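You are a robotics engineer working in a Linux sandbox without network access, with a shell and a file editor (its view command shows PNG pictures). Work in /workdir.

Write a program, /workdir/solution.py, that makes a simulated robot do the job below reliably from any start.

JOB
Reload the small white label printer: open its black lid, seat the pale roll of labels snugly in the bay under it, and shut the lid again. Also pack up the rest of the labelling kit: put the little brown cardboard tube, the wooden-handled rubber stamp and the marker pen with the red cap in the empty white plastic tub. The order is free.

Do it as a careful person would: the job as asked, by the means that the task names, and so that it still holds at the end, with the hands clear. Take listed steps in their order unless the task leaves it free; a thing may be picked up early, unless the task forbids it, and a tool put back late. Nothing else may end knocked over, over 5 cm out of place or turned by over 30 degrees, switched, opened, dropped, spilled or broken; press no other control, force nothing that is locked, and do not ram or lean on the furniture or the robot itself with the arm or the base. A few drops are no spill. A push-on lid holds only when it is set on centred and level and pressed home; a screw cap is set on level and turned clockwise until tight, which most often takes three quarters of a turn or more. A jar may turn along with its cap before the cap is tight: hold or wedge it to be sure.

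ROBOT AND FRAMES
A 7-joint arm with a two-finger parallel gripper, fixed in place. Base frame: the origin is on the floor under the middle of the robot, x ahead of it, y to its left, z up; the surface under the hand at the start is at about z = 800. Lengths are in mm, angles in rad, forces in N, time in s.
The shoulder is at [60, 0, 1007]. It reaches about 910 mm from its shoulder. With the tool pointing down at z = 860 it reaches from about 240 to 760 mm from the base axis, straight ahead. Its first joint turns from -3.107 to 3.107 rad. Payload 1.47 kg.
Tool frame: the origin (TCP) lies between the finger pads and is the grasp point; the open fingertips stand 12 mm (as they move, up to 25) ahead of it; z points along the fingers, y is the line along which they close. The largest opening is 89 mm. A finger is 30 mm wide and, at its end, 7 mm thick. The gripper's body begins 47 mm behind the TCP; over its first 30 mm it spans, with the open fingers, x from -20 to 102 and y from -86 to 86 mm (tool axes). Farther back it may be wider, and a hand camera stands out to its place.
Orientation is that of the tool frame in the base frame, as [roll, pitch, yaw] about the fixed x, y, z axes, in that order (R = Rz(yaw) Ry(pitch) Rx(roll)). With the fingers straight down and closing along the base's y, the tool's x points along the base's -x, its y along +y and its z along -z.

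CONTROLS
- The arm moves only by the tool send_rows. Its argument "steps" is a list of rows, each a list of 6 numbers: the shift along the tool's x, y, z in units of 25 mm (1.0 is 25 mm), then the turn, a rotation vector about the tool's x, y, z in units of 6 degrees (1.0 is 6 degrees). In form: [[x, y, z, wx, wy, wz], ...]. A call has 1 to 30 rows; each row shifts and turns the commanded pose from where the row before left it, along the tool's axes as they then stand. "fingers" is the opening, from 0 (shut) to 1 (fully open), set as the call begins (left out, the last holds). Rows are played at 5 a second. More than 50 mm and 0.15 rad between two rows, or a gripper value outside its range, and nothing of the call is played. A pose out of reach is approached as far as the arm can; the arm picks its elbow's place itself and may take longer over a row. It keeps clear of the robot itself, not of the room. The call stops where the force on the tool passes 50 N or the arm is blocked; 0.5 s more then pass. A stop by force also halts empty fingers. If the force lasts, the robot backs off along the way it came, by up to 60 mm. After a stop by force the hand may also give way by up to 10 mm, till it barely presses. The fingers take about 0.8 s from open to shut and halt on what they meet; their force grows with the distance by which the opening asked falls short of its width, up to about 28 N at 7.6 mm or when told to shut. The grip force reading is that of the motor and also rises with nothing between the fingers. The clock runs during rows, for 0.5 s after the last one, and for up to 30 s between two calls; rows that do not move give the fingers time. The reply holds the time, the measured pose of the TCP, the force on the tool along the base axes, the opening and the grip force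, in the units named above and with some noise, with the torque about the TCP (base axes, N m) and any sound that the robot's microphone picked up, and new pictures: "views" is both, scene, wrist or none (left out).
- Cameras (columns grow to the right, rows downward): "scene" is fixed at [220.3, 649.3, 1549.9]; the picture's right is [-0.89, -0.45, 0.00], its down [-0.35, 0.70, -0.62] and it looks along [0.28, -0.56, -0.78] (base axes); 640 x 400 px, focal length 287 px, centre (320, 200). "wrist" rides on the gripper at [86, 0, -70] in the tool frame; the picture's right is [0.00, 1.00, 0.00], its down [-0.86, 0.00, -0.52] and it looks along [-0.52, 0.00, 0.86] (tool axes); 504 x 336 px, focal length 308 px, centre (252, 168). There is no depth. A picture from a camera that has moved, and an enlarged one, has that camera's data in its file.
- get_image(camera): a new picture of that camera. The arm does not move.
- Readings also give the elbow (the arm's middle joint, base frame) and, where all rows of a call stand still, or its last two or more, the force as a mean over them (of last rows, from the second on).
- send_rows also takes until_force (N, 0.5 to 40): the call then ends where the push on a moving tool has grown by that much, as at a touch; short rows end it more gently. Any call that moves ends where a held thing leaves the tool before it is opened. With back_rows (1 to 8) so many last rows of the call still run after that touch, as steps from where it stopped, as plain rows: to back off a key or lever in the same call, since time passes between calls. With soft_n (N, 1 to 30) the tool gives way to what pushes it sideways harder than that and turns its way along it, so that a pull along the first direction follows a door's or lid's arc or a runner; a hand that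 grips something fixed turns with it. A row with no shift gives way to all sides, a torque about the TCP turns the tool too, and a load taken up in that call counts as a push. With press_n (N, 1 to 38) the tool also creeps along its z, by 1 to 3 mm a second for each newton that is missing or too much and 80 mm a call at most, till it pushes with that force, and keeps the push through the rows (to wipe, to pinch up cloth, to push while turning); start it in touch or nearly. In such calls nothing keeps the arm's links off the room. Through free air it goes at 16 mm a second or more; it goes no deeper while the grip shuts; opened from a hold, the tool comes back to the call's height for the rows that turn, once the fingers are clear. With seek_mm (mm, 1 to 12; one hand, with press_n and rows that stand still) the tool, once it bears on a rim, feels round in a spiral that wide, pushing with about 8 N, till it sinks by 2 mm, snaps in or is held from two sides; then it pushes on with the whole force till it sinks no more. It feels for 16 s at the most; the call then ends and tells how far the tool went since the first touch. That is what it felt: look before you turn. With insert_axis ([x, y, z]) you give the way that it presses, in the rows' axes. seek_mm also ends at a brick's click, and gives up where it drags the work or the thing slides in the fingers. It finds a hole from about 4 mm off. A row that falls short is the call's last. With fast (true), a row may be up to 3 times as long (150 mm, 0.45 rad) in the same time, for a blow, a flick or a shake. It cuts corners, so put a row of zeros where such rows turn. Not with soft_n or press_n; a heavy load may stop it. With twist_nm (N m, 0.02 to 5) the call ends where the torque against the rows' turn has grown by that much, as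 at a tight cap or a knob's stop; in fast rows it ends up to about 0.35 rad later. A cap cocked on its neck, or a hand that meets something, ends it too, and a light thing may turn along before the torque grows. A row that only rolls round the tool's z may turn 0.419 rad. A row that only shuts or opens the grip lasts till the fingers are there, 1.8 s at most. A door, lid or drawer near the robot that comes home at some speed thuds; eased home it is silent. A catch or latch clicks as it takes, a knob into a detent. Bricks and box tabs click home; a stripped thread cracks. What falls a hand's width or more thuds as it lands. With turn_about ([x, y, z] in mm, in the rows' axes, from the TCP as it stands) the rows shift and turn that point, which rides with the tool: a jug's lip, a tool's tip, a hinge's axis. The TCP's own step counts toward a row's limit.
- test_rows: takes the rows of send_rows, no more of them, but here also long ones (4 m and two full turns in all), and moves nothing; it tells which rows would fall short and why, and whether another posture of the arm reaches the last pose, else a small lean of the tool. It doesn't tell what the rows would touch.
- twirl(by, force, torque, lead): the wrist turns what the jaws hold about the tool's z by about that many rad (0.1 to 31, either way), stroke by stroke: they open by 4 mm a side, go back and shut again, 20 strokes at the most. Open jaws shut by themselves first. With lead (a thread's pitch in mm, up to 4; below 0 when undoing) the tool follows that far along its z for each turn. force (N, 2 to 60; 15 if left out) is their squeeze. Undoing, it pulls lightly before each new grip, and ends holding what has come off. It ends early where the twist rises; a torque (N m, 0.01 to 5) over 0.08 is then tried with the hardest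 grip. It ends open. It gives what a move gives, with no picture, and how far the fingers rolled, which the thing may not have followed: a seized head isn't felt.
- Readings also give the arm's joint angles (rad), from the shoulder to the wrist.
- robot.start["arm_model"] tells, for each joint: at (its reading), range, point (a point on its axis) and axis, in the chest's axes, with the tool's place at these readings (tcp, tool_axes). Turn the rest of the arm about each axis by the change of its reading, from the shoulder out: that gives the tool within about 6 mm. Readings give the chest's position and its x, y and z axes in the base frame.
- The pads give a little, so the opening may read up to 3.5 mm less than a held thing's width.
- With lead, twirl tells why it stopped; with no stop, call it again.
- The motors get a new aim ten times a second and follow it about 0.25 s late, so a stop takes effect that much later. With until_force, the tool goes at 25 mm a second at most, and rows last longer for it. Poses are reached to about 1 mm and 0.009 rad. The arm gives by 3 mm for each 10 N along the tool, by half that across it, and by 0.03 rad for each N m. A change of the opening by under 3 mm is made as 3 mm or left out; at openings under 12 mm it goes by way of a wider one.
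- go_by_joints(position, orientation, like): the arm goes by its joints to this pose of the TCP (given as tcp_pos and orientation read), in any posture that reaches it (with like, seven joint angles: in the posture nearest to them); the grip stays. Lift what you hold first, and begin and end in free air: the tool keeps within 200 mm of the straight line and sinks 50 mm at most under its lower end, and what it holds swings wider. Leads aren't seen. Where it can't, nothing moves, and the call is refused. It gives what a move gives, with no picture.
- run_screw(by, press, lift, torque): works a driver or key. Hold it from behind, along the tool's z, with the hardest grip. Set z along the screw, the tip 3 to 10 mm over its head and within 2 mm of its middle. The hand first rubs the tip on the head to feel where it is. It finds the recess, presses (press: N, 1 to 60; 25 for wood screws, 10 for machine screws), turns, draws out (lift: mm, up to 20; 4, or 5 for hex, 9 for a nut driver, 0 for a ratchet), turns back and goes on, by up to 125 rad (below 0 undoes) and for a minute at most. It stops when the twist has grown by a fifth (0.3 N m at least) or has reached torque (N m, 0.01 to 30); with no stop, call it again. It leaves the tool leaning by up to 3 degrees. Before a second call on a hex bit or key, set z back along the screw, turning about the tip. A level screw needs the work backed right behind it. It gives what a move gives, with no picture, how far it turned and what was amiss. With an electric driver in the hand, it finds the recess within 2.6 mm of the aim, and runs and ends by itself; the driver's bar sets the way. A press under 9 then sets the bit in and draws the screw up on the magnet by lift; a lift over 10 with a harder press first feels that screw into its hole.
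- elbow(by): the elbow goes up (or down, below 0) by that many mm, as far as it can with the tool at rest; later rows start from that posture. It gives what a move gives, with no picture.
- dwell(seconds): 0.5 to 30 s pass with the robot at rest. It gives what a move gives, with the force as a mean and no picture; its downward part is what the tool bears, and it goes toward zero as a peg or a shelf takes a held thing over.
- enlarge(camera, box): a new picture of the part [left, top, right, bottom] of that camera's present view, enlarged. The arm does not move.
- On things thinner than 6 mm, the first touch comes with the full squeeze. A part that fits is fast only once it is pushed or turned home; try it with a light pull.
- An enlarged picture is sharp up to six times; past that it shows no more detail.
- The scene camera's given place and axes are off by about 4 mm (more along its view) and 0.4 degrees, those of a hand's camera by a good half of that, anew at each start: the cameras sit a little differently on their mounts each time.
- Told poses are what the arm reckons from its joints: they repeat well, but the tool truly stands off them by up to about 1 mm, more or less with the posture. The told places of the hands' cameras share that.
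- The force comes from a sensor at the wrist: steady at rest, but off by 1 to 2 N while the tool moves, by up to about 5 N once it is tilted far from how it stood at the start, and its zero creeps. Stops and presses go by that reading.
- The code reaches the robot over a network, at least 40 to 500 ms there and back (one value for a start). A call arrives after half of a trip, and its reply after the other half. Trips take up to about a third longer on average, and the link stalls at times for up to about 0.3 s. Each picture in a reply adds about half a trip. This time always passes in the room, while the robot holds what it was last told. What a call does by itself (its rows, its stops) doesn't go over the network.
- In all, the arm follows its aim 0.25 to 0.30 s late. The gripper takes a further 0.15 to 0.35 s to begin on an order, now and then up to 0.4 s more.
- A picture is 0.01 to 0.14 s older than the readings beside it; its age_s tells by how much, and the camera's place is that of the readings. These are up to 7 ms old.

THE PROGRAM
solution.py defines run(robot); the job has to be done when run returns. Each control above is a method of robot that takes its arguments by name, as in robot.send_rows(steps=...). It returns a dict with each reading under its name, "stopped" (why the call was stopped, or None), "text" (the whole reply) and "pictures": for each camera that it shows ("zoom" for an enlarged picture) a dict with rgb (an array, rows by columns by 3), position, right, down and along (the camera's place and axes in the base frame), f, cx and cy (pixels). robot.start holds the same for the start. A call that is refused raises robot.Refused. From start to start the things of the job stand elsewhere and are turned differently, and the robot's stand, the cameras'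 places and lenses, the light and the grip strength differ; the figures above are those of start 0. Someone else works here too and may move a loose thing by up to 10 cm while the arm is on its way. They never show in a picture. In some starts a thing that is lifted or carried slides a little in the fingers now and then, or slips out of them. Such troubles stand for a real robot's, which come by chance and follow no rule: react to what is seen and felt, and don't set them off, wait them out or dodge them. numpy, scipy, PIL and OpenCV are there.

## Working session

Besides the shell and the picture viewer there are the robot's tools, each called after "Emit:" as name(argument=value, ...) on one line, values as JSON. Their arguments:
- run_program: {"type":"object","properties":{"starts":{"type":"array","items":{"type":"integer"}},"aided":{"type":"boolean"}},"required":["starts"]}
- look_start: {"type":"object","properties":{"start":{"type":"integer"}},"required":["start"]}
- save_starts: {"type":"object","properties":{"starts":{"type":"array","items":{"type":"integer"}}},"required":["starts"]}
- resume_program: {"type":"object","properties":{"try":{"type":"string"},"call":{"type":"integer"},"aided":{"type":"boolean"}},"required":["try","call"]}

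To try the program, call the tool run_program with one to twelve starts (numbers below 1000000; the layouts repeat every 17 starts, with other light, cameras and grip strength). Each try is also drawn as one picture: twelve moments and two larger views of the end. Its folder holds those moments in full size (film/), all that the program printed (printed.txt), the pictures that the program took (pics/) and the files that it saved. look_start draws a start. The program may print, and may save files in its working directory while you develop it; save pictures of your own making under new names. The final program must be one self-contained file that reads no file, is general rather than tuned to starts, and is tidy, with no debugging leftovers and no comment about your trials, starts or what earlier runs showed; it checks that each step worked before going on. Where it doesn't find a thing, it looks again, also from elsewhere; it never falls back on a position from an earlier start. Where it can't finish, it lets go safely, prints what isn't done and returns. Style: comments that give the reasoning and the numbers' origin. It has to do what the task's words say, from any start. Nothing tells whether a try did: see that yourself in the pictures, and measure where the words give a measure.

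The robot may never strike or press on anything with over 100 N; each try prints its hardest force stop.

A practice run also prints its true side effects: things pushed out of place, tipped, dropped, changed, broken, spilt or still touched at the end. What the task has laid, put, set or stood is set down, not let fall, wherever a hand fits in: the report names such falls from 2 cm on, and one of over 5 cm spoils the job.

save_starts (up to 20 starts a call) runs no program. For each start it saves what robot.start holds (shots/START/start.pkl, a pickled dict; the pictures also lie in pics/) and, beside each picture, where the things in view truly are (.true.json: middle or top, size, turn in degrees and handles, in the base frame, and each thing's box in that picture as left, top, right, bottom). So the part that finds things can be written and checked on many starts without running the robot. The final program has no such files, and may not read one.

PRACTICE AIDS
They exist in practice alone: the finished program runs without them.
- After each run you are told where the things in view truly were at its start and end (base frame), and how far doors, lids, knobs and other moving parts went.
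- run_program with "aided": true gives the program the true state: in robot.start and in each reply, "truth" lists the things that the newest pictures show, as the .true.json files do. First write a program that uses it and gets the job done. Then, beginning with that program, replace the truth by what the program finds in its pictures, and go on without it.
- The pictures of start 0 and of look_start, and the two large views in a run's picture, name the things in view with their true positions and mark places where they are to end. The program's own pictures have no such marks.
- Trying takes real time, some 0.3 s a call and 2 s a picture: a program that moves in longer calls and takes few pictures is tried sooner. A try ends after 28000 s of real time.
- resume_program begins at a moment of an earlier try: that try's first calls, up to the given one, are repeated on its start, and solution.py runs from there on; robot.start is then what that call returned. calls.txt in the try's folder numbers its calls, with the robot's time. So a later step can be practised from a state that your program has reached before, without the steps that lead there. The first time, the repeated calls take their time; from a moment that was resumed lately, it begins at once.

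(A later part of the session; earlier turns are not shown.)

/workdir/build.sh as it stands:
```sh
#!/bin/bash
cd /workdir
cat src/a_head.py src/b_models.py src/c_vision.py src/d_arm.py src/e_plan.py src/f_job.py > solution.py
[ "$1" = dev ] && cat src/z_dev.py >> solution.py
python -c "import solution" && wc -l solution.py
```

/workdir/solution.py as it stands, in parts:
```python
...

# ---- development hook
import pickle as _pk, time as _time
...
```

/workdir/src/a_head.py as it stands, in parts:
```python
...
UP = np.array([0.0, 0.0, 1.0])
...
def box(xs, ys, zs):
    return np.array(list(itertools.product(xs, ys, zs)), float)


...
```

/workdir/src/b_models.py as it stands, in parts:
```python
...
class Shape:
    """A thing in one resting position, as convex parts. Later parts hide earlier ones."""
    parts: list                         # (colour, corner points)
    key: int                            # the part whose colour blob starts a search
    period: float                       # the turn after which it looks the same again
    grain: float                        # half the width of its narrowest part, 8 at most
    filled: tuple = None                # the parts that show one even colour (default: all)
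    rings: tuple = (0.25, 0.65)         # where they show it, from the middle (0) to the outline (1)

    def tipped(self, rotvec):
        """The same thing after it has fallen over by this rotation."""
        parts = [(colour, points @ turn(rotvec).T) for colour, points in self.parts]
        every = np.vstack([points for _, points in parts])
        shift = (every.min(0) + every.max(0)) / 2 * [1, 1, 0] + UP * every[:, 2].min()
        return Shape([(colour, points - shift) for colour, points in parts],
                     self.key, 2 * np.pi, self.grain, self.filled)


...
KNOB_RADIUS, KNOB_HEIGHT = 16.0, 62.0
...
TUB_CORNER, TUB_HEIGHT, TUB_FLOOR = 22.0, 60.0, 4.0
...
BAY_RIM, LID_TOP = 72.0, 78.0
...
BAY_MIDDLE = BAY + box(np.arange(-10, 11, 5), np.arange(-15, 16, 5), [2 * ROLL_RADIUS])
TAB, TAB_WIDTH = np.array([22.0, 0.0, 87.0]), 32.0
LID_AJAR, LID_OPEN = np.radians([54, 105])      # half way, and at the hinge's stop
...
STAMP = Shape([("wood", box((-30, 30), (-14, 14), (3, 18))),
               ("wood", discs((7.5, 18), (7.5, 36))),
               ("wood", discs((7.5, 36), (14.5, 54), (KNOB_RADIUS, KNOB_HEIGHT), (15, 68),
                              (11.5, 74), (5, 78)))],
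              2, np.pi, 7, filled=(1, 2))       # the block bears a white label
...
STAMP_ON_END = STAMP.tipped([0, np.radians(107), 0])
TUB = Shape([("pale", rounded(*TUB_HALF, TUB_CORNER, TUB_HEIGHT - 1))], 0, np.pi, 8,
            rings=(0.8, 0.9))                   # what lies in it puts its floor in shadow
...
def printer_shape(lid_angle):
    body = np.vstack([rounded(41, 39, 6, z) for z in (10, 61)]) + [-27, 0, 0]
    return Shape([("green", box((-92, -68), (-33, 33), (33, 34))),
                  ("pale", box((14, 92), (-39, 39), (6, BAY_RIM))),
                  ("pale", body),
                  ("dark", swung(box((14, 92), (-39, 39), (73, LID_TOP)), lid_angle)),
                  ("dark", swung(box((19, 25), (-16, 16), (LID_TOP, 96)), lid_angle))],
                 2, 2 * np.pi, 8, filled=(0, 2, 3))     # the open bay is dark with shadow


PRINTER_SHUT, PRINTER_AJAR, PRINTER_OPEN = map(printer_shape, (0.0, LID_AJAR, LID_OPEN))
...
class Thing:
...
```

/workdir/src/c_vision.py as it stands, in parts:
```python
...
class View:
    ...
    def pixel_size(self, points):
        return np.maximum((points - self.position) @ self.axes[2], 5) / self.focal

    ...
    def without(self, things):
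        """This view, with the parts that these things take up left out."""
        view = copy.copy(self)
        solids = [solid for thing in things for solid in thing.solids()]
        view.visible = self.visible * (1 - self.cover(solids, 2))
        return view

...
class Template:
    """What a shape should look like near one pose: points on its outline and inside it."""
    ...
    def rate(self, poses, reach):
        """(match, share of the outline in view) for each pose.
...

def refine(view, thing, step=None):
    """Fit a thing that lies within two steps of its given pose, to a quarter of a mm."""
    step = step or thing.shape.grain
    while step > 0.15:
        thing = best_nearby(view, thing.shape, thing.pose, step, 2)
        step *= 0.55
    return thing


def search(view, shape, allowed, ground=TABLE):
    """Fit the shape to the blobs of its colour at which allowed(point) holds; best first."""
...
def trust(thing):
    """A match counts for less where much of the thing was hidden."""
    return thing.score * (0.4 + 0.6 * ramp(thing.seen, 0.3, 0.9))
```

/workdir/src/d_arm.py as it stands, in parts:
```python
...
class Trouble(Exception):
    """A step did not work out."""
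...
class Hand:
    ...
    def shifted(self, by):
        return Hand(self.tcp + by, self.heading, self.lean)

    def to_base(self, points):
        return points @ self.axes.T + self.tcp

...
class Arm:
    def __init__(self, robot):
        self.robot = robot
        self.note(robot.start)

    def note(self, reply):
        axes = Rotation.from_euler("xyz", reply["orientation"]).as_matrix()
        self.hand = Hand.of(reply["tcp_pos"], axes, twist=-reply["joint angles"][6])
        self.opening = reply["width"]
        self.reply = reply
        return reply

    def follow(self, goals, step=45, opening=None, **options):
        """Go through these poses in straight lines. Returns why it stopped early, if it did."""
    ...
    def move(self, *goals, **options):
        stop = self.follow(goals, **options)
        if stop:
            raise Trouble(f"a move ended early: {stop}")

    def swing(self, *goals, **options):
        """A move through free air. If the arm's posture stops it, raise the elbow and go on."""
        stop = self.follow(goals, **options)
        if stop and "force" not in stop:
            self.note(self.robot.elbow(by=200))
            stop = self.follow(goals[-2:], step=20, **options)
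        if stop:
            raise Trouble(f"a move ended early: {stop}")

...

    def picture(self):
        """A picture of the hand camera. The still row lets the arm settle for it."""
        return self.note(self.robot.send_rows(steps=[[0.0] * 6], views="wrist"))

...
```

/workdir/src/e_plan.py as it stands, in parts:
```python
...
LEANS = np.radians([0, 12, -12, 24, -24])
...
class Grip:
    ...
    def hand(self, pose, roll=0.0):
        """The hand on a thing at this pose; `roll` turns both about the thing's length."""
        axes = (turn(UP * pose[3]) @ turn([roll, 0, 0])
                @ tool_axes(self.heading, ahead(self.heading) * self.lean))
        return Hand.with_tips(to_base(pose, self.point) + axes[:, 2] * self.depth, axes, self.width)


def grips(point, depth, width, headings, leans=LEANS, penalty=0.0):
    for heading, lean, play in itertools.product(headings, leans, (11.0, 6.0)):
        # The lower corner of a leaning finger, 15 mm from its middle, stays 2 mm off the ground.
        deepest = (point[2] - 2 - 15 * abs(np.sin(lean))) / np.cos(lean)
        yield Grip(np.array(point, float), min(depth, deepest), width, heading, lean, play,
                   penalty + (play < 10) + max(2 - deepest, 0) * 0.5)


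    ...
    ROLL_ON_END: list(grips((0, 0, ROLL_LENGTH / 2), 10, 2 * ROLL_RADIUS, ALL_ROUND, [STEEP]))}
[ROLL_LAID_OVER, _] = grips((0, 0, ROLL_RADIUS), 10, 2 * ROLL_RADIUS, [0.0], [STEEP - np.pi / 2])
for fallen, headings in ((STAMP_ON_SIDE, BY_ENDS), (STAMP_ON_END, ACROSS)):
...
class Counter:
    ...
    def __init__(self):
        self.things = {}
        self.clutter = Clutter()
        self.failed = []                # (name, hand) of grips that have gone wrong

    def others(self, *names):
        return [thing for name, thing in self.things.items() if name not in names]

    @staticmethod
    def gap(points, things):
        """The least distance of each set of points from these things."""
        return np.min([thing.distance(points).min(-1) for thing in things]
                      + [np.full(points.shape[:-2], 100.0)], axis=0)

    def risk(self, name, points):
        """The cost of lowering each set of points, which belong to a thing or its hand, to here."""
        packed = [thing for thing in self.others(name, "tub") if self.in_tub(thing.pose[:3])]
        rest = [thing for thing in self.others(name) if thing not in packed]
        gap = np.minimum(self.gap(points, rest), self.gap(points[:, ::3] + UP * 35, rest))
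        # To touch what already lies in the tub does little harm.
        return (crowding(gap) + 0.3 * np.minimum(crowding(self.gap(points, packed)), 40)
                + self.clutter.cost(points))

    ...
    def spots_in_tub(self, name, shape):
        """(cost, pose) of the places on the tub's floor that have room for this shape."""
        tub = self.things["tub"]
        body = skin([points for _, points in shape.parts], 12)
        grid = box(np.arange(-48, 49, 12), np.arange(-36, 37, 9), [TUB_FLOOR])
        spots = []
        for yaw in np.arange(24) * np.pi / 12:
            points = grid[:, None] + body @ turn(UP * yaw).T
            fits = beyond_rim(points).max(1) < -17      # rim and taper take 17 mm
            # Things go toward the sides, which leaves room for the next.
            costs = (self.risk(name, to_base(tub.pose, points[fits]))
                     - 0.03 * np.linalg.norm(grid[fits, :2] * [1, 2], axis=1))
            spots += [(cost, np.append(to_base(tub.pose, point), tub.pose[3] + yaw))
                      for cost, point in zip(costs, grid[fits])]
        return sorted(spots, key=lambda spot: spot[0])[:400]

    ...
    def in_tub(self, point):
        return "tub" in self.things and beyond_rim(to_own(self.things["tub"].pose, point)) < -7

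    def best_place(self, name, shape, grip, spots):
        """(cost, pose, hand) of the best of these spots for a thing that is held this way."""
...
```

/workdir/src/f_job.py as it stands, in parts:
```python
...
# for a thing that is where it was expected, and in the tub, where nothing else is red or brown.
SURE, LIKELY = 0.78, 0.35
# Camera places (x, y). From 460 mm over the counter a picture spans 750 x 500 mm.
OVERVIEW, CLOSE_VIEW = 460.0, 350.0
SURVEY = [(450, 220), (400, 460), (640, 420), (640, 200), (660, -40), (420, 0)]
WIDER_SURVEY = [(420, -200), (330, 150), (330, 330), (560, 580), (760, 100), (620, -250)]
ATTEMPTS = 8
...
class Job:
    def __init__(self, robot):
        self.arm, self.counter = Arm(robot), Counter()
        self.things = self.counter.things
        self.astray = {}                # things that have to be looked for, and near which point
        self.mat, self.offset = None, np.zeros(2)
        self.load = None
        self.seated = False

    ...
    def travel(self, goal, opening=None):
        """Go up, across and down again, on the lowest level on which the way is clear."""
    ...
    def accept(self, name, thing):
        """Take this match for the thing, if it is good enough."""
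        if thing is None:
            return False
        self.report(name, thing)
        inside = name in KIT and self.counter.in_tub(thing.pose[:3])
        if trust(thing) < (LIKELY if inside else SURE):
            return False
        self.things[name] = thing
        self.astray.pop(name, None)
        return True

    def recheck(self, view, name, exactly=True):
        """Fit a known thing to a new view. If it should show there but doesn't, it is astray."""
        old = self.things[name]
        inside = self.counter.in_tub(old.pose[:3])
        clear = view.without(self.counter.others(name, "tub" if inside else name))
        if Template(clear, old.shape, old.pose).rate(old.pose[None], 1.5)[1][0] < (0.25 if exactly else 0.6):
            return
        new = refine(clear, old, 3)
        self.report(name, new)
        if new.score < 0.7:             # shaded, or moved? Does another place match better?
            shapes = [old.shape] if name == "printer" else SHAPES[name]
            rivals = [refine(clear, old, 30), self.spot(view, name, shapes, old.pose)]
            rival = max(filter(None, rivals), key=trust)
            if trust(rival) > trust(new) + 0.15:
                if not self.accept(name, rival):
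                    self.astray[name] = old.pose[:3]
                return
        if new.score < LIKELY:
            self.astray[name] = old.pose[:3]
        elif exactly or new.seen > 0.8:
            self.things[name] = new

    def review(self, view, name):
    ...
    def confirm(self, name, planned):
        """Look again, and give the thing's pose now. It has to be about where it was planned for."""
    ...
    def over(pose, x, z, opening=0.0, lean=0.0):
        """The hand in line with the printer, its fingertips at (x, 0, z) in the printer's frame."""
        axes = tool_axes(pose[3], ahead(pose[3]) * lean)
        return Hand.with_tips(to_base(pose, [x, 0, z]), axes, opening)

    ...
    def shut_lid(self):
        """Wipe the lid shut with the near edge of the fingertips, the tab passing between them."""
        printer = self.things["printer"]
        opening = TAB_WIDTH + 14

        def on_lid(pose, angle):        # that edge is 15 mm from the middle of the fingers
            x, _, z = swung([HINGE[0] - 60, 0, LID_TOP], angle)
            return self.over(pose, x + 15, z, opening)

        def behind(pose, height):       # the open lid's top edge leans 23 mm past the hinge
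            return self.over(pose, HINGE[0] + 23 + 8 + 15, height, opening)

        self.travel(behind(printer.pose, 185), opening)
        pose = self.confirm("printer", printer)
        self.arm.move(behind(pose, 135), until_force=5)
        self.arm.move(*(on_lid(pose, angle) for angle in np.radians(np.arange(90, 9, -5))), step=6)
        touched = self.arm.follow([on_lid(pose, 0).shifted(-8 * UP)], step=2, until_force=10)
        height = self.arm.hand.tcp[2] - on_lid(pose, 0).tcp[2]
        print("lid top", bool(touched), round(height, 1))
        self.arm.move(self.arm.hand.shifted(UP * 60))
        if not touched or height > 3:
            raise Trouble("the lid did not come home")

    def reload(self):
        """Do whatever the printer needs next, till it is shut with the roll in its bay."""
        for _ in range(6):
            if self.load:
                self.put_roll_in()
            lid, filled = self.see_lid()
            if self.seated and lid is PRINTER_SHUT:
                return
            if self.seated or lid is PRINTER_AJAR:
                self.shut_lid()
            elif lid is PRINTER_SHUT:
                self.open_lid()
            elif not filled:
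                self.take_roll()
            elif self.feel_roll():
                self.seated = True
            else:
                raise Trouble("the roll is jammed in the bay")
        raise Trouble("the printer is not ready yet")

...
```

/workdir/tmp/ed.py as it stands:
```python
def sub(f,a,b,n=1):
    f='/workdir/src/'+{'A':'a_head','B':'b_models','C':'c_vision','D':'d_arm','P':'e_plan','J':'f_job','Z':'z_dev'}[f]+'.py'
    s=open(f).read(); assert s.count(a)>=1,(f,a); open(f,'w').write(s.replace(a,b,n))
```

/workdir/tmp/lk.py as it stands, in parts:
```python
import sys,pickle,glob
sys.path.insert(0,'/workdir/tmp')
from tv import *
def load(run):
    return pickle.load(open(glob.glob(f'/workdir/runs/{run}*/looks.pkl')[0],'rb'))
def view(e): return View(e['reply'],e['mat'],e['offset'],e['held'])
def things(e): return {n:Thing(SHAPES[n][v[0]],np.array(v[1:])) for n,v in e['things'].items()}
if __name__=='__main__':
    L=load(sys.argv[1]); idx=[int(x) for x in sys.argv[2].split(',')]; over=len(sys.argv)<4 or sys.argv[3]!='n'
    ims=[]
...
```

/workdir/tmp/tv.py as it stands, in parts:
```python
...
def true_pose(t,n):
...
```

```bash
cd /workdir/tmp; python - <<'E'
from ed import sub
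sub('J','''SURVEY = [(450, 220), (400, 460), (640, 420), (640, 200), (660, -40), (420, 0)]
WIDER_SURVEY = [(420, -200), (330, 150), (330, 330), (560, 580), (760, 100), (620, -250)]''',
'''# The far row looks back on the things, which shows how much room there is between them and the
# fruit behind them.
SURVEY = [(450, 220), (400, 460), (640, 440), (770, 280), (820, 110), (820, -70), (760, -260),
          (600, -120), (620, 160), (420, 0)]
WIDER_SURVEY = [(420, -200), (330, 150), (330, 330), (520, 560)]''')
sub('D','''        """A move through free air. If the arm's posture stops it, raise the elbow and go on."""
        stop = self.follow(goals, **options)
''','''        """A move through free air. If the arm's posture stops it, raise the elbow and go on."""
        if abs(self.reply["joint angles"][2]) > 0.9:    # the elbow has drifted down to one side
            self.note(self.robot.elbow(by=200))
        stop = self.follow(goals, **options)
''')
sub('D','''        self.robot = robot
        self.note(robot.start)
''','''        self.robot = robot
        self.clicks = 0                 # how many the microphone has picked up
        self.note(robot.start)
''')
sub('D','''        self.reply = reply
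        return reply
''','''        self.clicks += "click" in str(reply.get("heard"))
        self.reply = reply
        return reply
''')
sub('D','''    def picture(self):''','''    def press(self, force):
        """Push along the fingers with this force, for a second and a half."""
        self.note(self.robot.send_rows(steps=[[0.0] * 6] * 8, press_n=force))

    def picture(self):''')
sub('J','''        self.arm.move(*(on_lid(pose, angle) for angle in np.radians(np.arange(90, 9, -5))), step=6)
        touched = self.arm.follow([on_lid(pose, 0).shifted(-8 * UP)], step=2, until_force=10)
        height = self.arm.hand.tcp[2] - on_lid(pose, 0).tcp[2]
        print("lid top", bool(touched), round(height, 1))
        self.arm.move(self.arm.hand.shifted(UP * 60))
        if not touched or height > 3:
            raise Trouble("the lid did not come home")
''','''        self.arm.move(*(on_lid(pose, angle) for angle in np.radians(np.arange(90, 9, -5))), step=6)
        self.arm.move(self.arm.hand.shifted(UP * 35))
        self.things["printer"] = Thing(PRINTER_SHUT, pose)

    def latch_lid(self):
        """Press the lid home by the top of its tab, harder and harder till its catch clicks."""
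        printer = self.things["printer"]
        self.travel(self.over(printer.pose, TAB[0], TAB_TOP + 45), 0)
        home = self.over(self.confirm("printer", printer), TAB[0], TAB_TOP)
        clicks = self.arm.clicks
        self.arm.move(home.shifted(UP * 20))
        self.arm.follow([home.shifted(UP * -5)], step=2, until_force=4)
        print("tab top", round(self.arm.hand.tcp[2] - home.tcp[2], 1), self.arm.clicks - clicks)
        for force in (10, 20, 36):
            if self.arm.clicks == clicks:
                self.arm.press(force)
                print("pressed", force, round(self.arm.hand.tcp[2] - home.tcp[2], 1), self.arm.clicks - clicks)
        self.arm.move(home.shifted(UP * 10))
        self.arm.follow([home.shifted(UP * -5)], step=2, until_force=4)
        print("tab top", round(self.arm.hand.tcp[2] - home.tcp[2], 1))
        self.arm.move(home.shifted(UP * 60))
        if self.arm.clicks == clicks:
            raise Trouble("the lid's catch did not take")
''')
sub('B','''TAB, TAB_WIDTH = np.array([22.0, 0.0, 87.0]), 32.0''','''TAB, TAB_WIDTH, TAB_TOP = np.array([22.0, 0.0, 87.0]), 32.0, 96.0''')
sub('B','''(LID_TOP, 96)''','''(LID_TOP, TAB_TOP)''')
sub('J','''            if self.seated and lid is PRINTER_SHUT:
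                return
            if self.seated or lid is PRINTER_AJAR:
''','''            if self.seated and lid is PRINTER_SHUT:
                if self.latched:
                    return
                self.latch_lid()
                self.latched = True
            elif self.seated or lid is PRINTER_AJAR:
''')
sub('J','for _ in range(6):\n            if self.load:','for _ in range(8):\n            if self.load:')
sub('J','self.seated = False','self.seated = self.latched = False')
E
cat > ts.py <<'E'
from tp import *
# tub scores with the true pose and the best false match, over logged looks
for run in sys.argv[1:]:
    L=load(run); out=[]; fp=0
    for i,e in enumerate(L[:45]):
        t=e['truth'].get('empty white tub')
        if not t: continue
        v=view(e); th=things(e); tp=true_pose(e['truth'],'tub')
        vv=v.without([x for n,x in th.items() if n!='tub'])
        r=refine(vv,Thing(TUB,tp),3)
        if r.seen>.3 and (i>7): out.append(f'{i}:{r.score:.2f}/{r.seen:.1f}'+(f'!{np.hypot(*(r.pose-tp)[:2]):.0f}' if np.hypot(*(r.pose-tp)[:2])>4 else ''))
        if e['reply']['tcp_pos'][2]>1100:
            for s in search(vv,TUB,lambda p:150<p[0]<950 and -400<p[1]<750):
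                if np.hypot(*(s.pose-tp)[:2])>15: fp=max(fp,trust(s))
                else: out.append(f'S{i}:{trust(s):.2f}')
    print(run,f'false {fp:.2f}',' '.join(out))
E
python ts.py 018_start17 018_start19 018_start21 018_start23 016_start22 017_start28 017_start29
```

```text
018_start17 false 0.23 S3:0.48 S4:0.82 8:0.83/1.0 12:0.62/0.7 13:0.55/0.5 14:0.82/1.0 15:0.86/0.7 16:0.87/0.5 18:0.93/0.6 19:0.74/0.7 20:0.83/1.0 24:0.69/0.6!5 25:0.64/0.6 26:0.82/1.0 27:0.40/0.4!14 30:0.45/0.4!13 35:0.44/0.4!13 36:0.47/0.4!14 38:0.42/0.4!13 39:0.82/1.0 40:0.79/1.0 41:0.75/1.0 42:0.36/0.3!13
018_start19 false 0.38 S3:0.47 S4:0.83 8:0.83/1.0 12:0.89/0.5!4 13:0.78/0.4 14:0.81/1.0 15:0.61/0.6 18:0.56/0.6 19:0.50/0.6 20:0.88/1.0 21:0.86/1.0 22:0.94/1.0 23:0.69/1.0 24:0.92/0.6 27:0.54/0.3!11 35:0.87/1.0 36:0.95/1.0 37:0.71/1.0 38:0.91/0.6 41:0.55/0.4!12
018_start21 false 0.42 S4:0.80 8:0.81/1.0 12:0.89/0.5 13:0.83/0.4 14:0.78/1.0 15:0.68/0.5 18:0.52/0.3!11 20:0.77/1.0 24:0.91/0.3 25:0.77/0.3 26:0.75/1.0 27:0.74/1.0 28:0.71/1.0 29:0.67/1.0 30:0.72/0.9 31:0.15/0.4 32:0.42/0.4!11 42:0.35/0.3!13
018_start23 false 0.37 S3:0.84 S4:0.76 8:0.83/1.0 12:0.71/0.7 13:0.60/0.6 14:0.83/1.0 18:0.83/0.4 19:0.86/0.3 20:0.81/1.0 24:0.91/0.5 25:0.82/0.5 26:0.81/1.0 27:0.81/1.0 28:0.80/1.0 29:0.66/1.0!4 S29:0.63 30:0.81/1.0 31:0.76/1.0!4 33:0.78/0.5 34:0.28/0.5
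016_start22 false 0.34 S2:0.47 S3:0.95 S4:0.97 8:0.97/1.0 12:0.93/0.5 13:0.93/0.4 14:0.97/1.0 15:0.90/0.8 18:0.94/0.4 20:0.97/0.9 24:0.90/0.6 25:0.79/0.5 26:0.93/0.9 27:0.69/0.5 28:0.49/0.4!4 30:0.83/0.4 36:0.82/0.4 37:0.81/0.4 38:0.75/0.4 39:0.81/0.4 40:0.93/0.9 41:0.71/0.5
017_start28 false 0.29 S2:0.40 S3:0.96 S4:0.97 8:0.97/1.0 12:0.89/0.4 13:0.90/0.4
017_start29 false 0.46 S3:0.97 S4:0.97 S5:0.45 8:0.78/1.0
```

```bash
cd /workdir/tmp; python - <<'E'
from ed import sub
sub('B','''TUB_HEIGHT - 1))], 0, np.pi, 8,''','''TUB_HEIGHT - 1))], 0, np.pi, 20,''')
sub('B','''# half the width of its narrowest part, 8 at most''','''# the step of a first rough fit, finer than its narrowest part''')
sub('J','''        if Template(clear, old.shape, old.pose).rate(old.pose[None], 1.5)[1][0] < (0.25 if exactly else 0.6):
            return
''','''        unmoved = rated(clear, old, 4)
        if unmoved.seen < (0.25 if exactly else 0.6):
            return
''')
sub('J','''        elif exactly or new.seen > 0.8:
            self.things[name] = new
''','''        elif new.seen > 0.8 or exactly and unmoved.score < 0.6 * new.score:
            self.things[name] = new     # else the last full view is the more exact one
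''')
sub('J','''        if trust(thing) < (LIKELY if inside else SURE):''','''        if trust(thing) < (LIKELY if inside else SURE_OF_TUB if name == "tub" else SURE):''')
sub('J','''SURE, LIKELY = 0.78, 0.35
''','''SURE, LIKELY = 0.78, 0.35
SURE_OF_TUB = 0.6                       # fruit may hide a side of it; its look-alikes get 0.5
''')
sub('C','''def refine(view''','''def rated(view, thing, slack):
    """The thing as it stands, rated by a view in which it may be off by `slack` mm."""
    reach = max(slack / view.pixel_size(thing.pose[:3]), 1.5)
    [score], [seen] = Template(view, thing.shape, thing.pose).rate(thing.pose[None], reach)
    return replace(thing, score=score, seen=seen)


def refine(view''')
E
python ts.py 018_start17 018_start19 018_start21 018_start23 016_start22 017_start28 017_start29 | sed -E 's/ [0-9]+:[0-9.]+\/[0-9.]+(![0-9]+)?//g'
```

```text
018_start17 false 0.30 S3:0.48 S4:0.82 S40:0.79
018_start19 false 0.39 S3:0.47 S4:0.83 S21:0.86 S21:0.86 S22:0.94 S22:0.08 S23:0.69 S24:0.66 S35:0.87 S35:0.87 S36:0.95 S37:0.71 S38:0.64
018_start21 false 0.41 S3:0.80 S4:0.80 S5:0.39 S27:0.74 S28:0.71 S29:0.67 S32:0.27
018_start23 false 0.32 S3:0.84 S4:0.77 S5:0.63 S27:0.81 S28:0.80 S28:0.80 S29:0.66 S31:0.76 S31:0.76 S33:0.48
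016_start22 false 0.41 S2:0.47 S3:0.95 S4:0.97
017_start28 false 0.29 S0:0.28 S2:0.40 S3:0.96 S4:0.97
017_start29 false 0.46 S3:0.97 S4:0.97
```

```bash
cd /workdir; ./build.sh dev; sed -i 's/^# ---- development hook/SURVEY_ONLY=1\n# ---- development hook/' solution.py; tail -5 solution.py | cut -c1-100
```

```text
1443 solution.py
if _os.path.exists('/workdir/tmp/SURVEY_ONLY') or 'SURVEY_ONLY' in globals():
    def _run(robot):
        job=Job(robot)
        for step in (job.survey,job.calibrate,*[partial(job.inspect,n) for n in ('tub','pen','tube',
        job.look()
```

Emit:
run_program(starts=[34,36,38,40,44], aided=true)

```text
start 34: the program ran to its end; ended at 94 s after 38 calls; force stops 0; side effects: none; picture: runs/019_start34/film.png
truly, at the start (base frame, mm): label roll lid middle [436.0, -33.0, 876.0], turned to -0.0 degrees (shut 0.0, open 105.0); label roll middle [321.0, 138.0, 824.0], turned -111.0 degrees; spent roll core middle [541.0, -11.0, 806.0], turned 85.0 degrees; empty white tub middle [691.0, -128.0, 830.0], turned 86.0 degrees; rubber stamp middle [528.0, 367.0, 839.0], turned 121.0 degrees; marker pen middle [422.0, 123.0, 809.0], turned 88.0 degrees; avocado middle [559.0, -272.0, 942.0], turned -142.0 degrees; avocado middle [524.0, -319.0, 953.0], turned 118.0 degrees; label printer middle [386.0, -29.0, 836.0], turned -94.0 degrees; avocado middle [600.0, -275.0, 977.0], turned 76.0 degrees; avocado middle [611.0, -255.0, 921.0], turned 109.0 degrees; avocado middle [649.0, -239.0, 955.0], turned 87.0 degrees; avocado middle [583.0, -337.0, 955.0], turned 97.0 degrees; avocado middle [638.0, -288.0, 958.0], turned 78.0 degrees; lettuce middle [369.0, -403.0, 920.0], turned 86.0 degrees; avocado middle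 [552.0, -326.0, 905.0], turned -82.0 degrees
truly, at the end (base frame, mm): label roll lid middle [436.0, -33.0, 876.0], turned to -0.0 degrees (shut 0.0, open 105.0); label roll middle [321.0, 138.0, 824.0], turned -111.0 degrees; spent roll core middle [541.0, -11.0, 806.0], turned 85.0 degrees; rubber stamp middle [528.0, 367.0, 839.0], turned 121.0 degrees; marker pen middle [422.0, 123.0, 809.0], turned 88.0 degrees; label printer middle [386.0, -29.0, 836.0], turned -94.0 degrees; lime middle [667.0, 182.0, 828.0], turned -146.0 degrees; lime middle [675.0, 234.0, 831.0], turned 97.0 degrees; lime middle [675.0, 124.0, 829.0], turned 169.0 degrees; lime middle [704.0, 200.0, 853.0], turned -53.0 degrees; lime middle [708.0, 151.0, 856.0], turned -173.0 degrees; lime tub middle [700.0, 180.0, 835.0], turned 89.0 degrees; avocado middle [671.0, 353.0, 835.0], turned -11.0 degrees; water mister trigger middle [423.0, 609.0, 980.0], turned to -0.0 degrees (shut 0.0, open 20.0)
truly, parts that move: label roll lid turns from 0 (shut) to 105 (open) degrees: -0 at the start, -0 to -0 on the way, -0 at the end; water mister trigger turns from 0 (shut) to 20 (open) degrees: -0 at the start, -0 to -0 on the way, -0 at the end

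start 36: the program ran to its end; ended at 77 s after 38 calls; force stops 0; side effects: none; picture: runs/019_start36/film.png
truly, at the start (base frame, mm): label roll lid middle [475.0, -25.0, 876.0], turned to -0.0 degrees (shut 0.0, open 105.0); label roll middle [591.0, 136.0, 824.0], turned -57.0 degrees; spent roll core middle [768.0, 27.0, 806.0], turned 24.0 degrees; empty white tub middle [725.0, -133.0, 830.0], turned 83.0 degrees; rubber stamp middle [496.0, 180.0, 839.0], turned -5.0 degrees; marker pen middle [519.0, 249.0, 809.0], turned -1.0 degrees; lettuce middle [391.0, -392.0, 920.0], turned 83.0 degrees; avocado middle [549.0, -315.0, 953.0], turned 115.0 degrees; avocado middle [587.0, -271.0, 942.0], turned -144.0 degrees; avocado middle [627.0, -275.0, 977.0], turned 74.0 degrees; avocado middle [607.0, -336.0, 955.0], turned 95.0 degrees; avocado middle [577.0, -323.0, 905.0], turned -85.0 degrees; avocado middle [664.0, -290.0, 958.0], turned 75.0 degrees; avocado middle [640.0, -255.0, 921.0], turned 106.0 degrees; avocado middle [634.0, -393.0, 951.0], turned 103.0 degrees; avocado middle [678.0, -241.0, 955.0], turned 84.0 degrees
truly, at the end (base frame, mm): label roll lid middle [475.0, -25.0, 876.0], turned to -0.0 degrees (shut 0.0, open 105.0); label roll middle [591.0, 136.0, 824.0], turned -57.0 degrees; spent roll core middle [768.0, 27.0, 806.0], turned 24.0 degrees; empty white tub middle [725.0, -133.0, 830.0], turned 83.0 degrees; rubber stamp middle [496.0, 180.0, 839.0], turned -5.0 degrees; marker pen middle [519.0, 249.0, 809.0], turned -1.0 degrees; lime middle [721.0, 119.0, 829.0], turned 166.0 degrees; lime middle [716.0, 178.0, 828.0], turned -148.0 degrees; lime middle [755.0, 145.0, 856.0], turned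 -176.0 degrees; lime middle [754.0, 194.0, 853.0], turned -56.0 degrees; lime middle [727.0, 230.0, 831.0], turned 94.0 degrees; label printer middle [426.0, -20.0, 836.0], turned -97.0 degrees; lime tub middle [749.0, 175.0, 835.0], turned 86.0 degrees; lime middle [772.0, 117.0, 823.0], turned 140.0 degrees; lime middle [782.0, 231.0, 831.0], turned 157.0 degrees; avocado middle [729.0, 349.0, 835.0], turned -14.0 degrees
truly, parts that move: label roll lid turns from 0 (shut) to 105 (open) degrees: -0 at the start, -0 to -0 on the way, -0 at the end; water mister trigger turns from 0 (shut) to 20 (open) degrees: -0 at the start, -0 to -0 on the way, -0 at the end

start 38: the program ran to its end; ended at 78 s after 37 calls; force stops 0; side effects: none; picture: runs/019_start38/film.png
truly, at the start (base frame, mm): label roll lid middle [525.0, 95.0, 876.0], turned to -0.0 degrees (shut 0.0, open 105.0); label roll middle [485.0, 183.0, 824.0], turned 170.0 degrees; spent roll core middle [622.0, 171.0, 806.0], turned 38.0 degrees; empty white tub middle [787.0, 21.0, 830.0], turned 91.0 degrees; rubber stamp middle [400.0, 191.0, 839.0], turned -178.0 degrees; marker pen middle [434.0, 347.0, 809.0], turned 22.0 degrees; label printer middle [476.0, 95.0, 836.0], turned -89.0 degrees
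truly, at the end (base frame, mm): label roll lid middle [525.0, 95.0, 876.0], turned to -0.0 degrees (shut 0.0, open 105.0); label roll middle [485.0, 183.0, 824.0], turned 170.0 degrees; spent roll core middle [622.0, 171.0, 806.0], turned 38.0 degrees; empty white tub middle [787.0, 21.0, 830.0], turned 91.0 degrees; rubber stamp middle [400.0, 191.0, 839.0], turned -178.0 degrees; marker pen middle [434.0, 347.0, 809.0], turned 22.0 degrees; label printer middle [476.0, 95.0, 836.0], turned -89.0 degrees; lime middle [751.0, 271.0, 829.0], turned 174.0 degrees; lime middle [738.0, 328.0, 828.0], turned -141.0 degrees; lime middle [781.0, 300.0, 856.0], turned -168.0 degrees; lime middle [742.0, 381.0, 831.0], turned 102.0 degrees; lime middle [774.0, 349.0, 853.0], turned -49.0 degrees; lime tub middle [771.0, 329.0, 835.0], turned 94.0 degrees; avocado middle [668.0, -133.0, 942.0], turned -137.0 degrees; avocado middle [709.0, -133.0, 977.0], turned 81.0 degrees; avocado middle [718.0, -111.0, 921.0], turned 113.0 degrees
truly, parts that move: label roll lid turns from 0 (shut) to 105 (open) degrees: -0 at the start, -0 to -0 on the way, -0 at the end

start 40: the program ran to its end; ended at 80 s after 40 calls; force stops 0; side effects: none; picture: runs/019_start40/film.png
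truly, at the start (base frame, mm): label roll lid middle [458.0, 125.0, 876.0], turned to -0.0 degrees (shut 0.0, open 105.0); label roll middle [330.0, 291.0, 824.0], turned -62.0 degrees; spent roll core middle [519.0, 289.0, 806.0], turned -108.0 degrees; empty white tub middle [727.0, 78.0, 830.0], turned 97.0 degrees; rubber stamp middle [271.0, 420.0, 839.0], turned 163.0 degrees; marker pen middle [488.0, 364.0, 809.0], turned 16.0 degrees; lettuce middle [462.0, -251.0, 920.0], turned 97.0 degrees; avocado middle [598.0, -140.0, 953.0], turned 129.0 degrees; avocado middle [624.0, -88.0, 942.0], turned -131.0 degrees; avocado middle [665.0, -83.0, 977.0], turned 87.0 degrees; avocado middle [660.0, -147.0, 955.0], turned 108.0 degrees; avocado middle [627.0, -141.0, 905.0], turned -71.0 degrees; avocado middle [704.0, -89.0, 958.0], turned 88.0 degrees; avocado middle [672.0, -61.0, 921.0], turned 119.0 degrees; avocado middle [699.0, -196.0, 951.0], turned 116.0 degrees; avocado middle [707.0, -38.0, 955.0], turned 98.0 degrees
truly, at the end (base frame, mm): label roll lid middle [458.0, 125.0, 876.0], turned to -0.0 degrees (shut 0.0, open 105.0); label roll middle [330.0, 291.0, 824.0], turned -62.0 degrees; spent roll core middle [519.0, 289.0, 806.0], turned -108.0 degrees; empty white tub middle [727.0, 78.0, 830.0], turned 97.0 degrees; rubber stamp middle [271.0, 420.0, 839.0], turned 163.0 degrees; marker pen middle [488.0, 364.0, 809.0], turned 16.0 degrees; label printer middle [410.0, 119.0, 836.0], turned -83.0 degrees; lime middle [646.0, 379.0, 828.0], turned -135.0 degrees; lime middle [665.0, 323.0, 829.0], turned 180.0 degrees; lime middle [644.0, 431.0, 831.0], turned 108.0 degrees; lime middle [679.0, 403.0, 853.0], turned -43.0 degrees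; lime middle [692.0, 355.0, 856.0], turned -162.0 degrees
truly, parts that move: label roll lid turns from 0 (shut) to 105 (open) degrees: -0 at the start, -0 to -0 on the way, -0 at the end

start 44: the program ran to its end; ended at 94 s after 36 calls; force stops 0; side effects: none; picture: runs/019_start44/film.png
truly, at the start (base frame, mm): label roll lid middle [501.0, 76.0, 876.0], turned to -0.0 degrees (shut 0.0, open 105.0); label roll middle [359.0, 310.0, 824.0], turned 25.0 degrees; spent roll core middle [522.0, -10.0, 806.0], turned -18.0 degrees; empty white tub middle [762.0, -2.0, 830.0], turned 90.0 degrees; rubber stamp middle [541.0, 244.0, 839.0], turned -137.0 degrees; marker pen middle [498.0, 413.0, 809.0], turned 55.0 degrees; label printer middle [452.0, 76.0, 836.0], turned -90.0 degrees; avocado middle [610.0, -204.0, 953.0], turned 122.0 degrees; avocado middle [641.0, -155.0, 942.0], turned -138.0 degrees; avocado middle [682.0, -155.0, 977.0], turned 80.0 degrees; lettuce middle [461.0, -298.0, 920.0], turned 90.0 degrees; avocado middle [692.0, -134.0, 921.0], turned 113.0 degrees; avocado middle [670.0, -218.0, 955.0], turned 101.0 degrees; avocado middle [729.0, -115.0, 955.0], turned 91.0 degrees; avocado middle [721.0, -165.0, 958.0], turned 81.0 degrees; avocado middle [701.0, -198.0, 906.0], turned -121.0 degrees
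truly, at the end (base frame, mm): label roll lid middle [501.0, 76.0, 876.0], turned to -0.0 degrees (shut 0.0, open 105.0); label roll middle [359.0, 310.0, 824.0], turned 25.0 degrees; empty white tub middle [762.0, -2.0, 830.0], turned 90.0 degrees; rubber stamp middle [541.0, 244.0, 839.0], turned -137.0 degrees; marker pen middle [498.0, 413.0, 809.0], turned 55.0 degrees; label printer middle [452.0, 76.0, 836.0], turned -90.0 degrees; water mister trigger middle [445.0, 715.0, 980.0], turned to -0.0 degrees (shut 0.0, open 20.0)
truly, parts that move: label roll lid turns from 0 (shut) to 105 (open) degrees: -0 at the start, -0 to -0 on the way, -0 at the end; water mister trigger turns from 0 (shut) to 20 (open) degrees: -0 at the start, -0 to -0 on the way, -0 at the end
```

```bash
cd /workdir; cat runs/019_*/printed.txt; cd tmp; python tp2.py 017_start29 019_start34 019_start36 019_start38 019_start40 019_start44 2>&1 | cut -c1-150; sed -i 's/None if run.startswith(.017.) else 10/None if run[:3] in ("017","019") else 14/' tp2.py;  python tp2.py 019_start34 019_start36 019_start38 019_start40 019_start44
```

```text
29 tub [651.7 -11.1 800.    2. ]
  pen w17 x0 l0 h64 c1 | 1 h-64 [0. 0.] wall11 fruit45 cl0 body100 hand100 0+0.1s
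  tube w57 x0 l-12 h190 c18 | 6 h26 [-11.  -5.] wall10 fruit56 cl2 body12 hand0 1+0.2s
  stamp w32 x0 l24 h-22 c2 | 1 h26 [22. 10.] wall14 fruit37 cl0 body4 hand29 1+0.3s
34 tub [ 689.1 -126.6  800.     1.5]
  pen w17 x0 l24 h87 c2 | 6 h-75 [ -6. -26.] wall7 fruit10 cl2 body100 hand100 3+0.2s
  tube w12 x0 l24 h-94 c7 | 9 h27 [21. 11.] wall7 fruit16 cl1 body1 hand6 6+0.9s
  stamp w32 x0 l24 h1 c1 | 7 h-18 [23. -7.] wall26 fruit16 cl4 body3 hand26 1+0.3s
36 tub [ 719.1 -130.4  800.     1.5]
  pen w17 x0 l24 h179 c10 | 10 h-79 [ -8. -26.] wall7 fruit9 cl3 body100 hand100 1+0.2s
  tube w12 x0 l24 h23 c22 | 10 h23 [22. 10.] wall7 fruit14 cl1 body0 hand6 1+0.8s
  stamp w32 x0 l12 h55 c1 | 10 h23 [11.  5.] wall15 fruit20 cl0 body-8 hand28 1+0.3s
38 tub [781.5  23.1 800.    1.6]
  pen w17 x0 l24 h22 c2 | 15 h62 [11. 21.] wall2 fruit1 cl2 body100 hand100 2+0.2s
  tube w12 x0 l24 h37 c7 | 22 h14 [20. 18.] wall3 fruit13 cl6 body6 hand8 4+1.0s
  stamp w32 x0 l24 h-29 c1 | 10 h47 [16. 17.] wall13 fruit23 cl0 body-3 hand27 1+0.3s
40 tub [727.4  78.2 800.    1.7]
  pen w17 x-32 l12 h17 c5 | 7 h83 [ 2. 12.] wall9 fruit0 cl4 body100 hand100 1+0.2s
  tube w12 x0 l-12 h72 c7 | 16 h83 [ -2. -12.] wall3 fruit12 cl1 body20 hand1 6+1.0s
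  stamp w32 x0 l24 h12 c1 | 8 h-67 [  9. -22.] wall7 fruit11 cl0 body-3 hand26 1+0.2s
44 tub [ 7.594e+02 -4.000e-01  8.000e+02  1.600e+00]
  pen w17 x0 l24 h54 c2 | 11 h-59 [ 12. -21.] wall2 fruit12 cl0 body100 hand100 1+0.2s
  tube w12 x0 l-24 h-18 c11 | 22 h138 [ 10. -25.] wall2 fruit21 cl0 body11 hand-2 4+0.9s
  stamp w32 x0 l12 h13 c1 | 11 h46 [8. 9.] wall12 fruit17 cl0 body-7 hand29 1+0.2s
34 tub [ 690.2 -128.1  800.     1.5]
  pen w17 x0 l24 h87 c2 | 6 h-77 [ -7. -26.] wall7 fruit10 cl2 body100 hand100 2+0.2s
  tube w12 x0 l24 h-95 c6 | 10 h25 [22. 10.] wall7 fruit15 cl2 body1 hand6 3+0.9s
  stamp w32 x0 l24 h2 c1 | 6 h-20 [23. -8.] wall26 fruit13 cl3 body3 hand26 1+0.3s
36 tub [ 723.3 -133.1  800.     1.4]
  pen w17 x0 l24 h178 c9 | 14 h-68 [  9. -22.] wall2 fruit10 cl3 body100 hand100 2+0.2s
  tube w12 x0 l24 h24 c14 | 20 h-65 [ -1. -27.] wall4 fruit12 cl2 body7 hand-6 2+1.1s
  stamp w32 x0 l12 h55 c1 | 10 h22 [11.  5.] wall15 fruit15 cl0 body-4 hand28 1+0.3s
38 tub [786.9  21.3 800.    1.6]
  pen w17 x0 l24 h23 c2 | 15 h60 [12. 21.] wall2 fruit1 cl2 body100 hand100 2+0.2s
  tube w12 x0 l12 h37 c2 | 30 h-91 [ 12. -12.] wall-2 fruit33 cl0 body13 hand10 4+1.0s
  stamp w32 x0 l24 h-28 c1 | 11 h45 [17. 17.] wall13 fruit23 cl0 body-3 hand27 1+0.3s
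40 tub [726.   79.3 800.    1.7]
  pen w17 x-32 l12 h17 c5 | 7 h82 [ 2. 12.] wall9 fruit1 cl4 body100 hand100 1+0.2s
  tube w12 x0 l12 h72 c3 | 17 h-98 [ -2. -12.] wall3 fruit13 cl0 body20 hand1 7+1.2s
  stamp w32 x0 l12 h13 c1 | 9 h-68 [  5. -11.] wall7 fruit14 cl0 body-3 hand28 1+0.3s
44 tub [762.4  -1.9 800.    1.6]
  pen w17 x0 l24 h54 c2 | 13 h-60 [ 12. -21.] wall2 fruit11 cl2 body100 hand100 1+0.2s
  tube w12 x0 l-24 h-18 c10 | 22 h155 [ 10. -32.] wall7 fruit17 cl0 body11 hand5 4+0.9s
  stamp w32 x0 l24 h43 c1 | 11 h-45 [ 17. -17.] wall20 fruit29 cl0 body-6 hand27 1+0.3s
```

View /workdir/tmp/a.png

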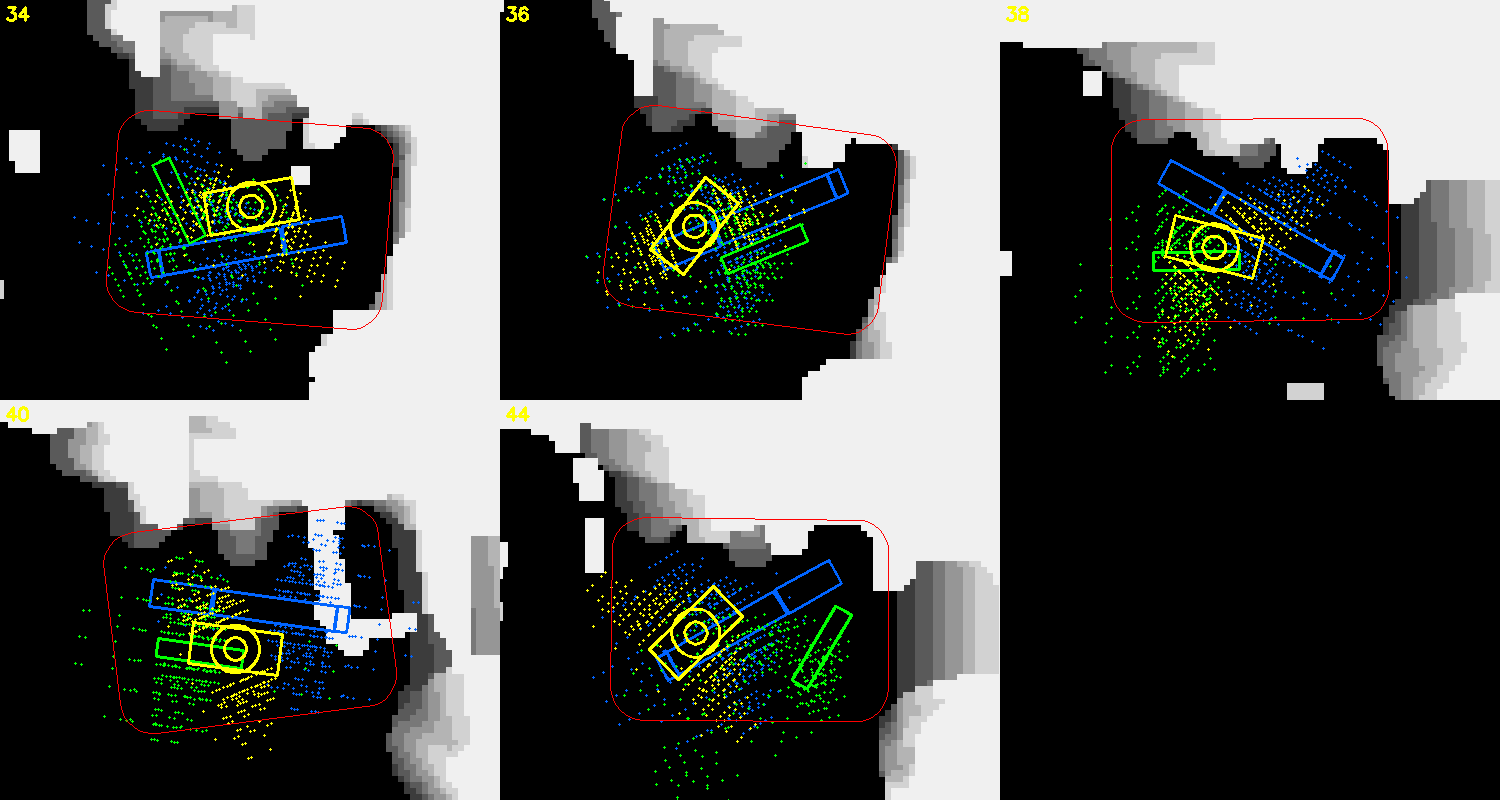

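```bash
cd /workdir/tmp; python - <<'E'
from ed import sub
sub('P','''        grid = box(np.arange(-48, 49, 12), np.arange(-36, 37, 9), [TUB_FLOOR])
        spots = []
''','''        grid = box(np.arange(-60, 61, 10), np.arange(-40, 41, 8), [TUB_FLOOR])
        # The stamp falls over unless it stands on the bare floor, so a place is kept free for it.
        taken = self.packed(name) if name == "stamp" else []
        if name != "stamp" and all(thing.shape is not STAMP for thing in self.packed(name)):
            _, kept, _ = self.best_place("stamp", STAMP, USUAL_STAMP_GRIP,
                                         self.spots_in_tub("stamp", STAMP))
            taken = [Thing(STAMP, kept)]
        spots = []
''')
sub('P','''            # Things go toward the sides, which leaves room for the next.
            costs = (self.risk(name, to_base(tub.pose, points[fits]))
''','''            points = to_base(tub.pose, points[fits])
            # Things go toward the sides, which leaves room for the next.
            costs = (self.risk(name, points) + 15 * (self.gap(points, taken) < 2)
''')
sub('P','''        packed = [thing for thing in self.others(name, "tub") if self.in_tub(thing.pose[:3])]
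''','''        packed = self.packed(name)
''')
sub('P','''    @staticmethod
    def gap(''','''    def packed(self, name):
        """What lies in the tub, other than this thing."""
        return [thing for thing in self.others(name, "tub") if self.in_tub(thing.pose[:3])]

    @staticmethod
    def gap(''')
sub('P','''[ROLL_LAID_OVER, _] =''','''[USUAL_STAMP_GRIP, _] = grips((0, 0, KNOB_HEIGHT), 14, 2 * KNOB_RADIUS, [np.pi / 2], LEANS[1:2])
[ROLL_LAID_OVER, _] =''')
E
python tp2.py 019_start34 019_start36 019_start38 019_start40 019_start44 017_start29
```

```text
34 tub [ 690.2 -128.1  800.     1.5]
  pen w17 x0 l24 h87 c2 | 21 h-77 [ -7. -26.] wall9 fruit9 cl5 body100 hand100 4+0.6s
  tube w12 x0 l24 h-95 c6 | 18 h-77 [ -7. -26.] wall8 fruit10 cl2 body-6 hand1 8+1.7s
  stamp w32 x0 l24 h2 c1 | 4 h-20 [23. -8.] wall20 fruit21 cl3 body8 hand27 1+0.4s
36 tub [ 723.3 -133.1  800.     1.4]
  pen w17 x0 l24 h178 c9 | 29 h-68 [  9. -22.] wall2 fruit10 cl3 body100 hand100 2+0.6s
  tube w12 x0 l24 h24 c14 | 17 h-50 [  6. -26.] wall4 fruit12 cl3 body12 hand-2 2+1.5s
  stamp w32 x0 l12 h55 c1 | 25 h-8 [12. -2.] wall10 fruit11 cl12 body4 hand29 1+0.4s
38 tub [786.9  21.3 800.    1.6]
  pen w17 x0 l24 h23 c2 | 30 h60 [12. 21.] wall2 fruit1 cl2 body100 hand100 3+0.6s
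  tube w12 x0 l24 h37 c7 | 25 h60 [12. 21.] wall4 fruit2 cl2 body-6 hand2 4+1.3s
  stamp w32 x0 l24 h-28 c1 | 2 h30 [21. 12.] wall18 fruit25 cl0 body6 hand27 1+0.4s
40 tub [726.   79.3 800.    1.7]
  pen w17 x-32 l12 h17 c5 | 22 h82 [ 2. 12.] wall8 fruit1 cl4 body100 hand100 2+0.6s
  tube w12 x0 l12 h72 c3 | 18 h82 [ 2. 12.] wall10 fruit1 cl3 body-6 hand2 7+1.5s
  stamp w32 x0 l24 h13 c1 | 3 h-68 [  9. -22.] wall9 fruit9 cl2 body8 hand26 1+0.4s
44 tub [762.4  -1.9 800.    1.6]
  pen w17 x0 l24 h54 c2 | 28 h-60 [ 12. -21.] wall2 fruit11 cl2 body100 hand100 3+0.6s
  tube w12 x0 l-24 h-18 c10 | 27 h120 [ 12. -21.] wall2 fruit13 cl0 body-6 hand2 4+1.2s
  stamp w32 x0 l24 h43 c1 | 6 h-60 [ 12. -21.] wall11 fruit6 cl4 body6 hand27 1+0.4s
29 tub [651.7 -11.1 800.    2. ]
  pen w17 x0 l12 h64 c1 | 2 h86 [ 1. 12.] wall8 fruit25 cl0 body100 hand100 1+0.5s
  tube w57 x0 l-12 h190 c18 | 18 h71 [ -4. -11.] wall5 fruit12 cl2 body-6 hand11 1+0.7s
  stamp w32 x0 l0 h68 c0 | 2 h86 [0. 0.] wall10 fruit73 cl0 body5 hand31 1+0.4s
```

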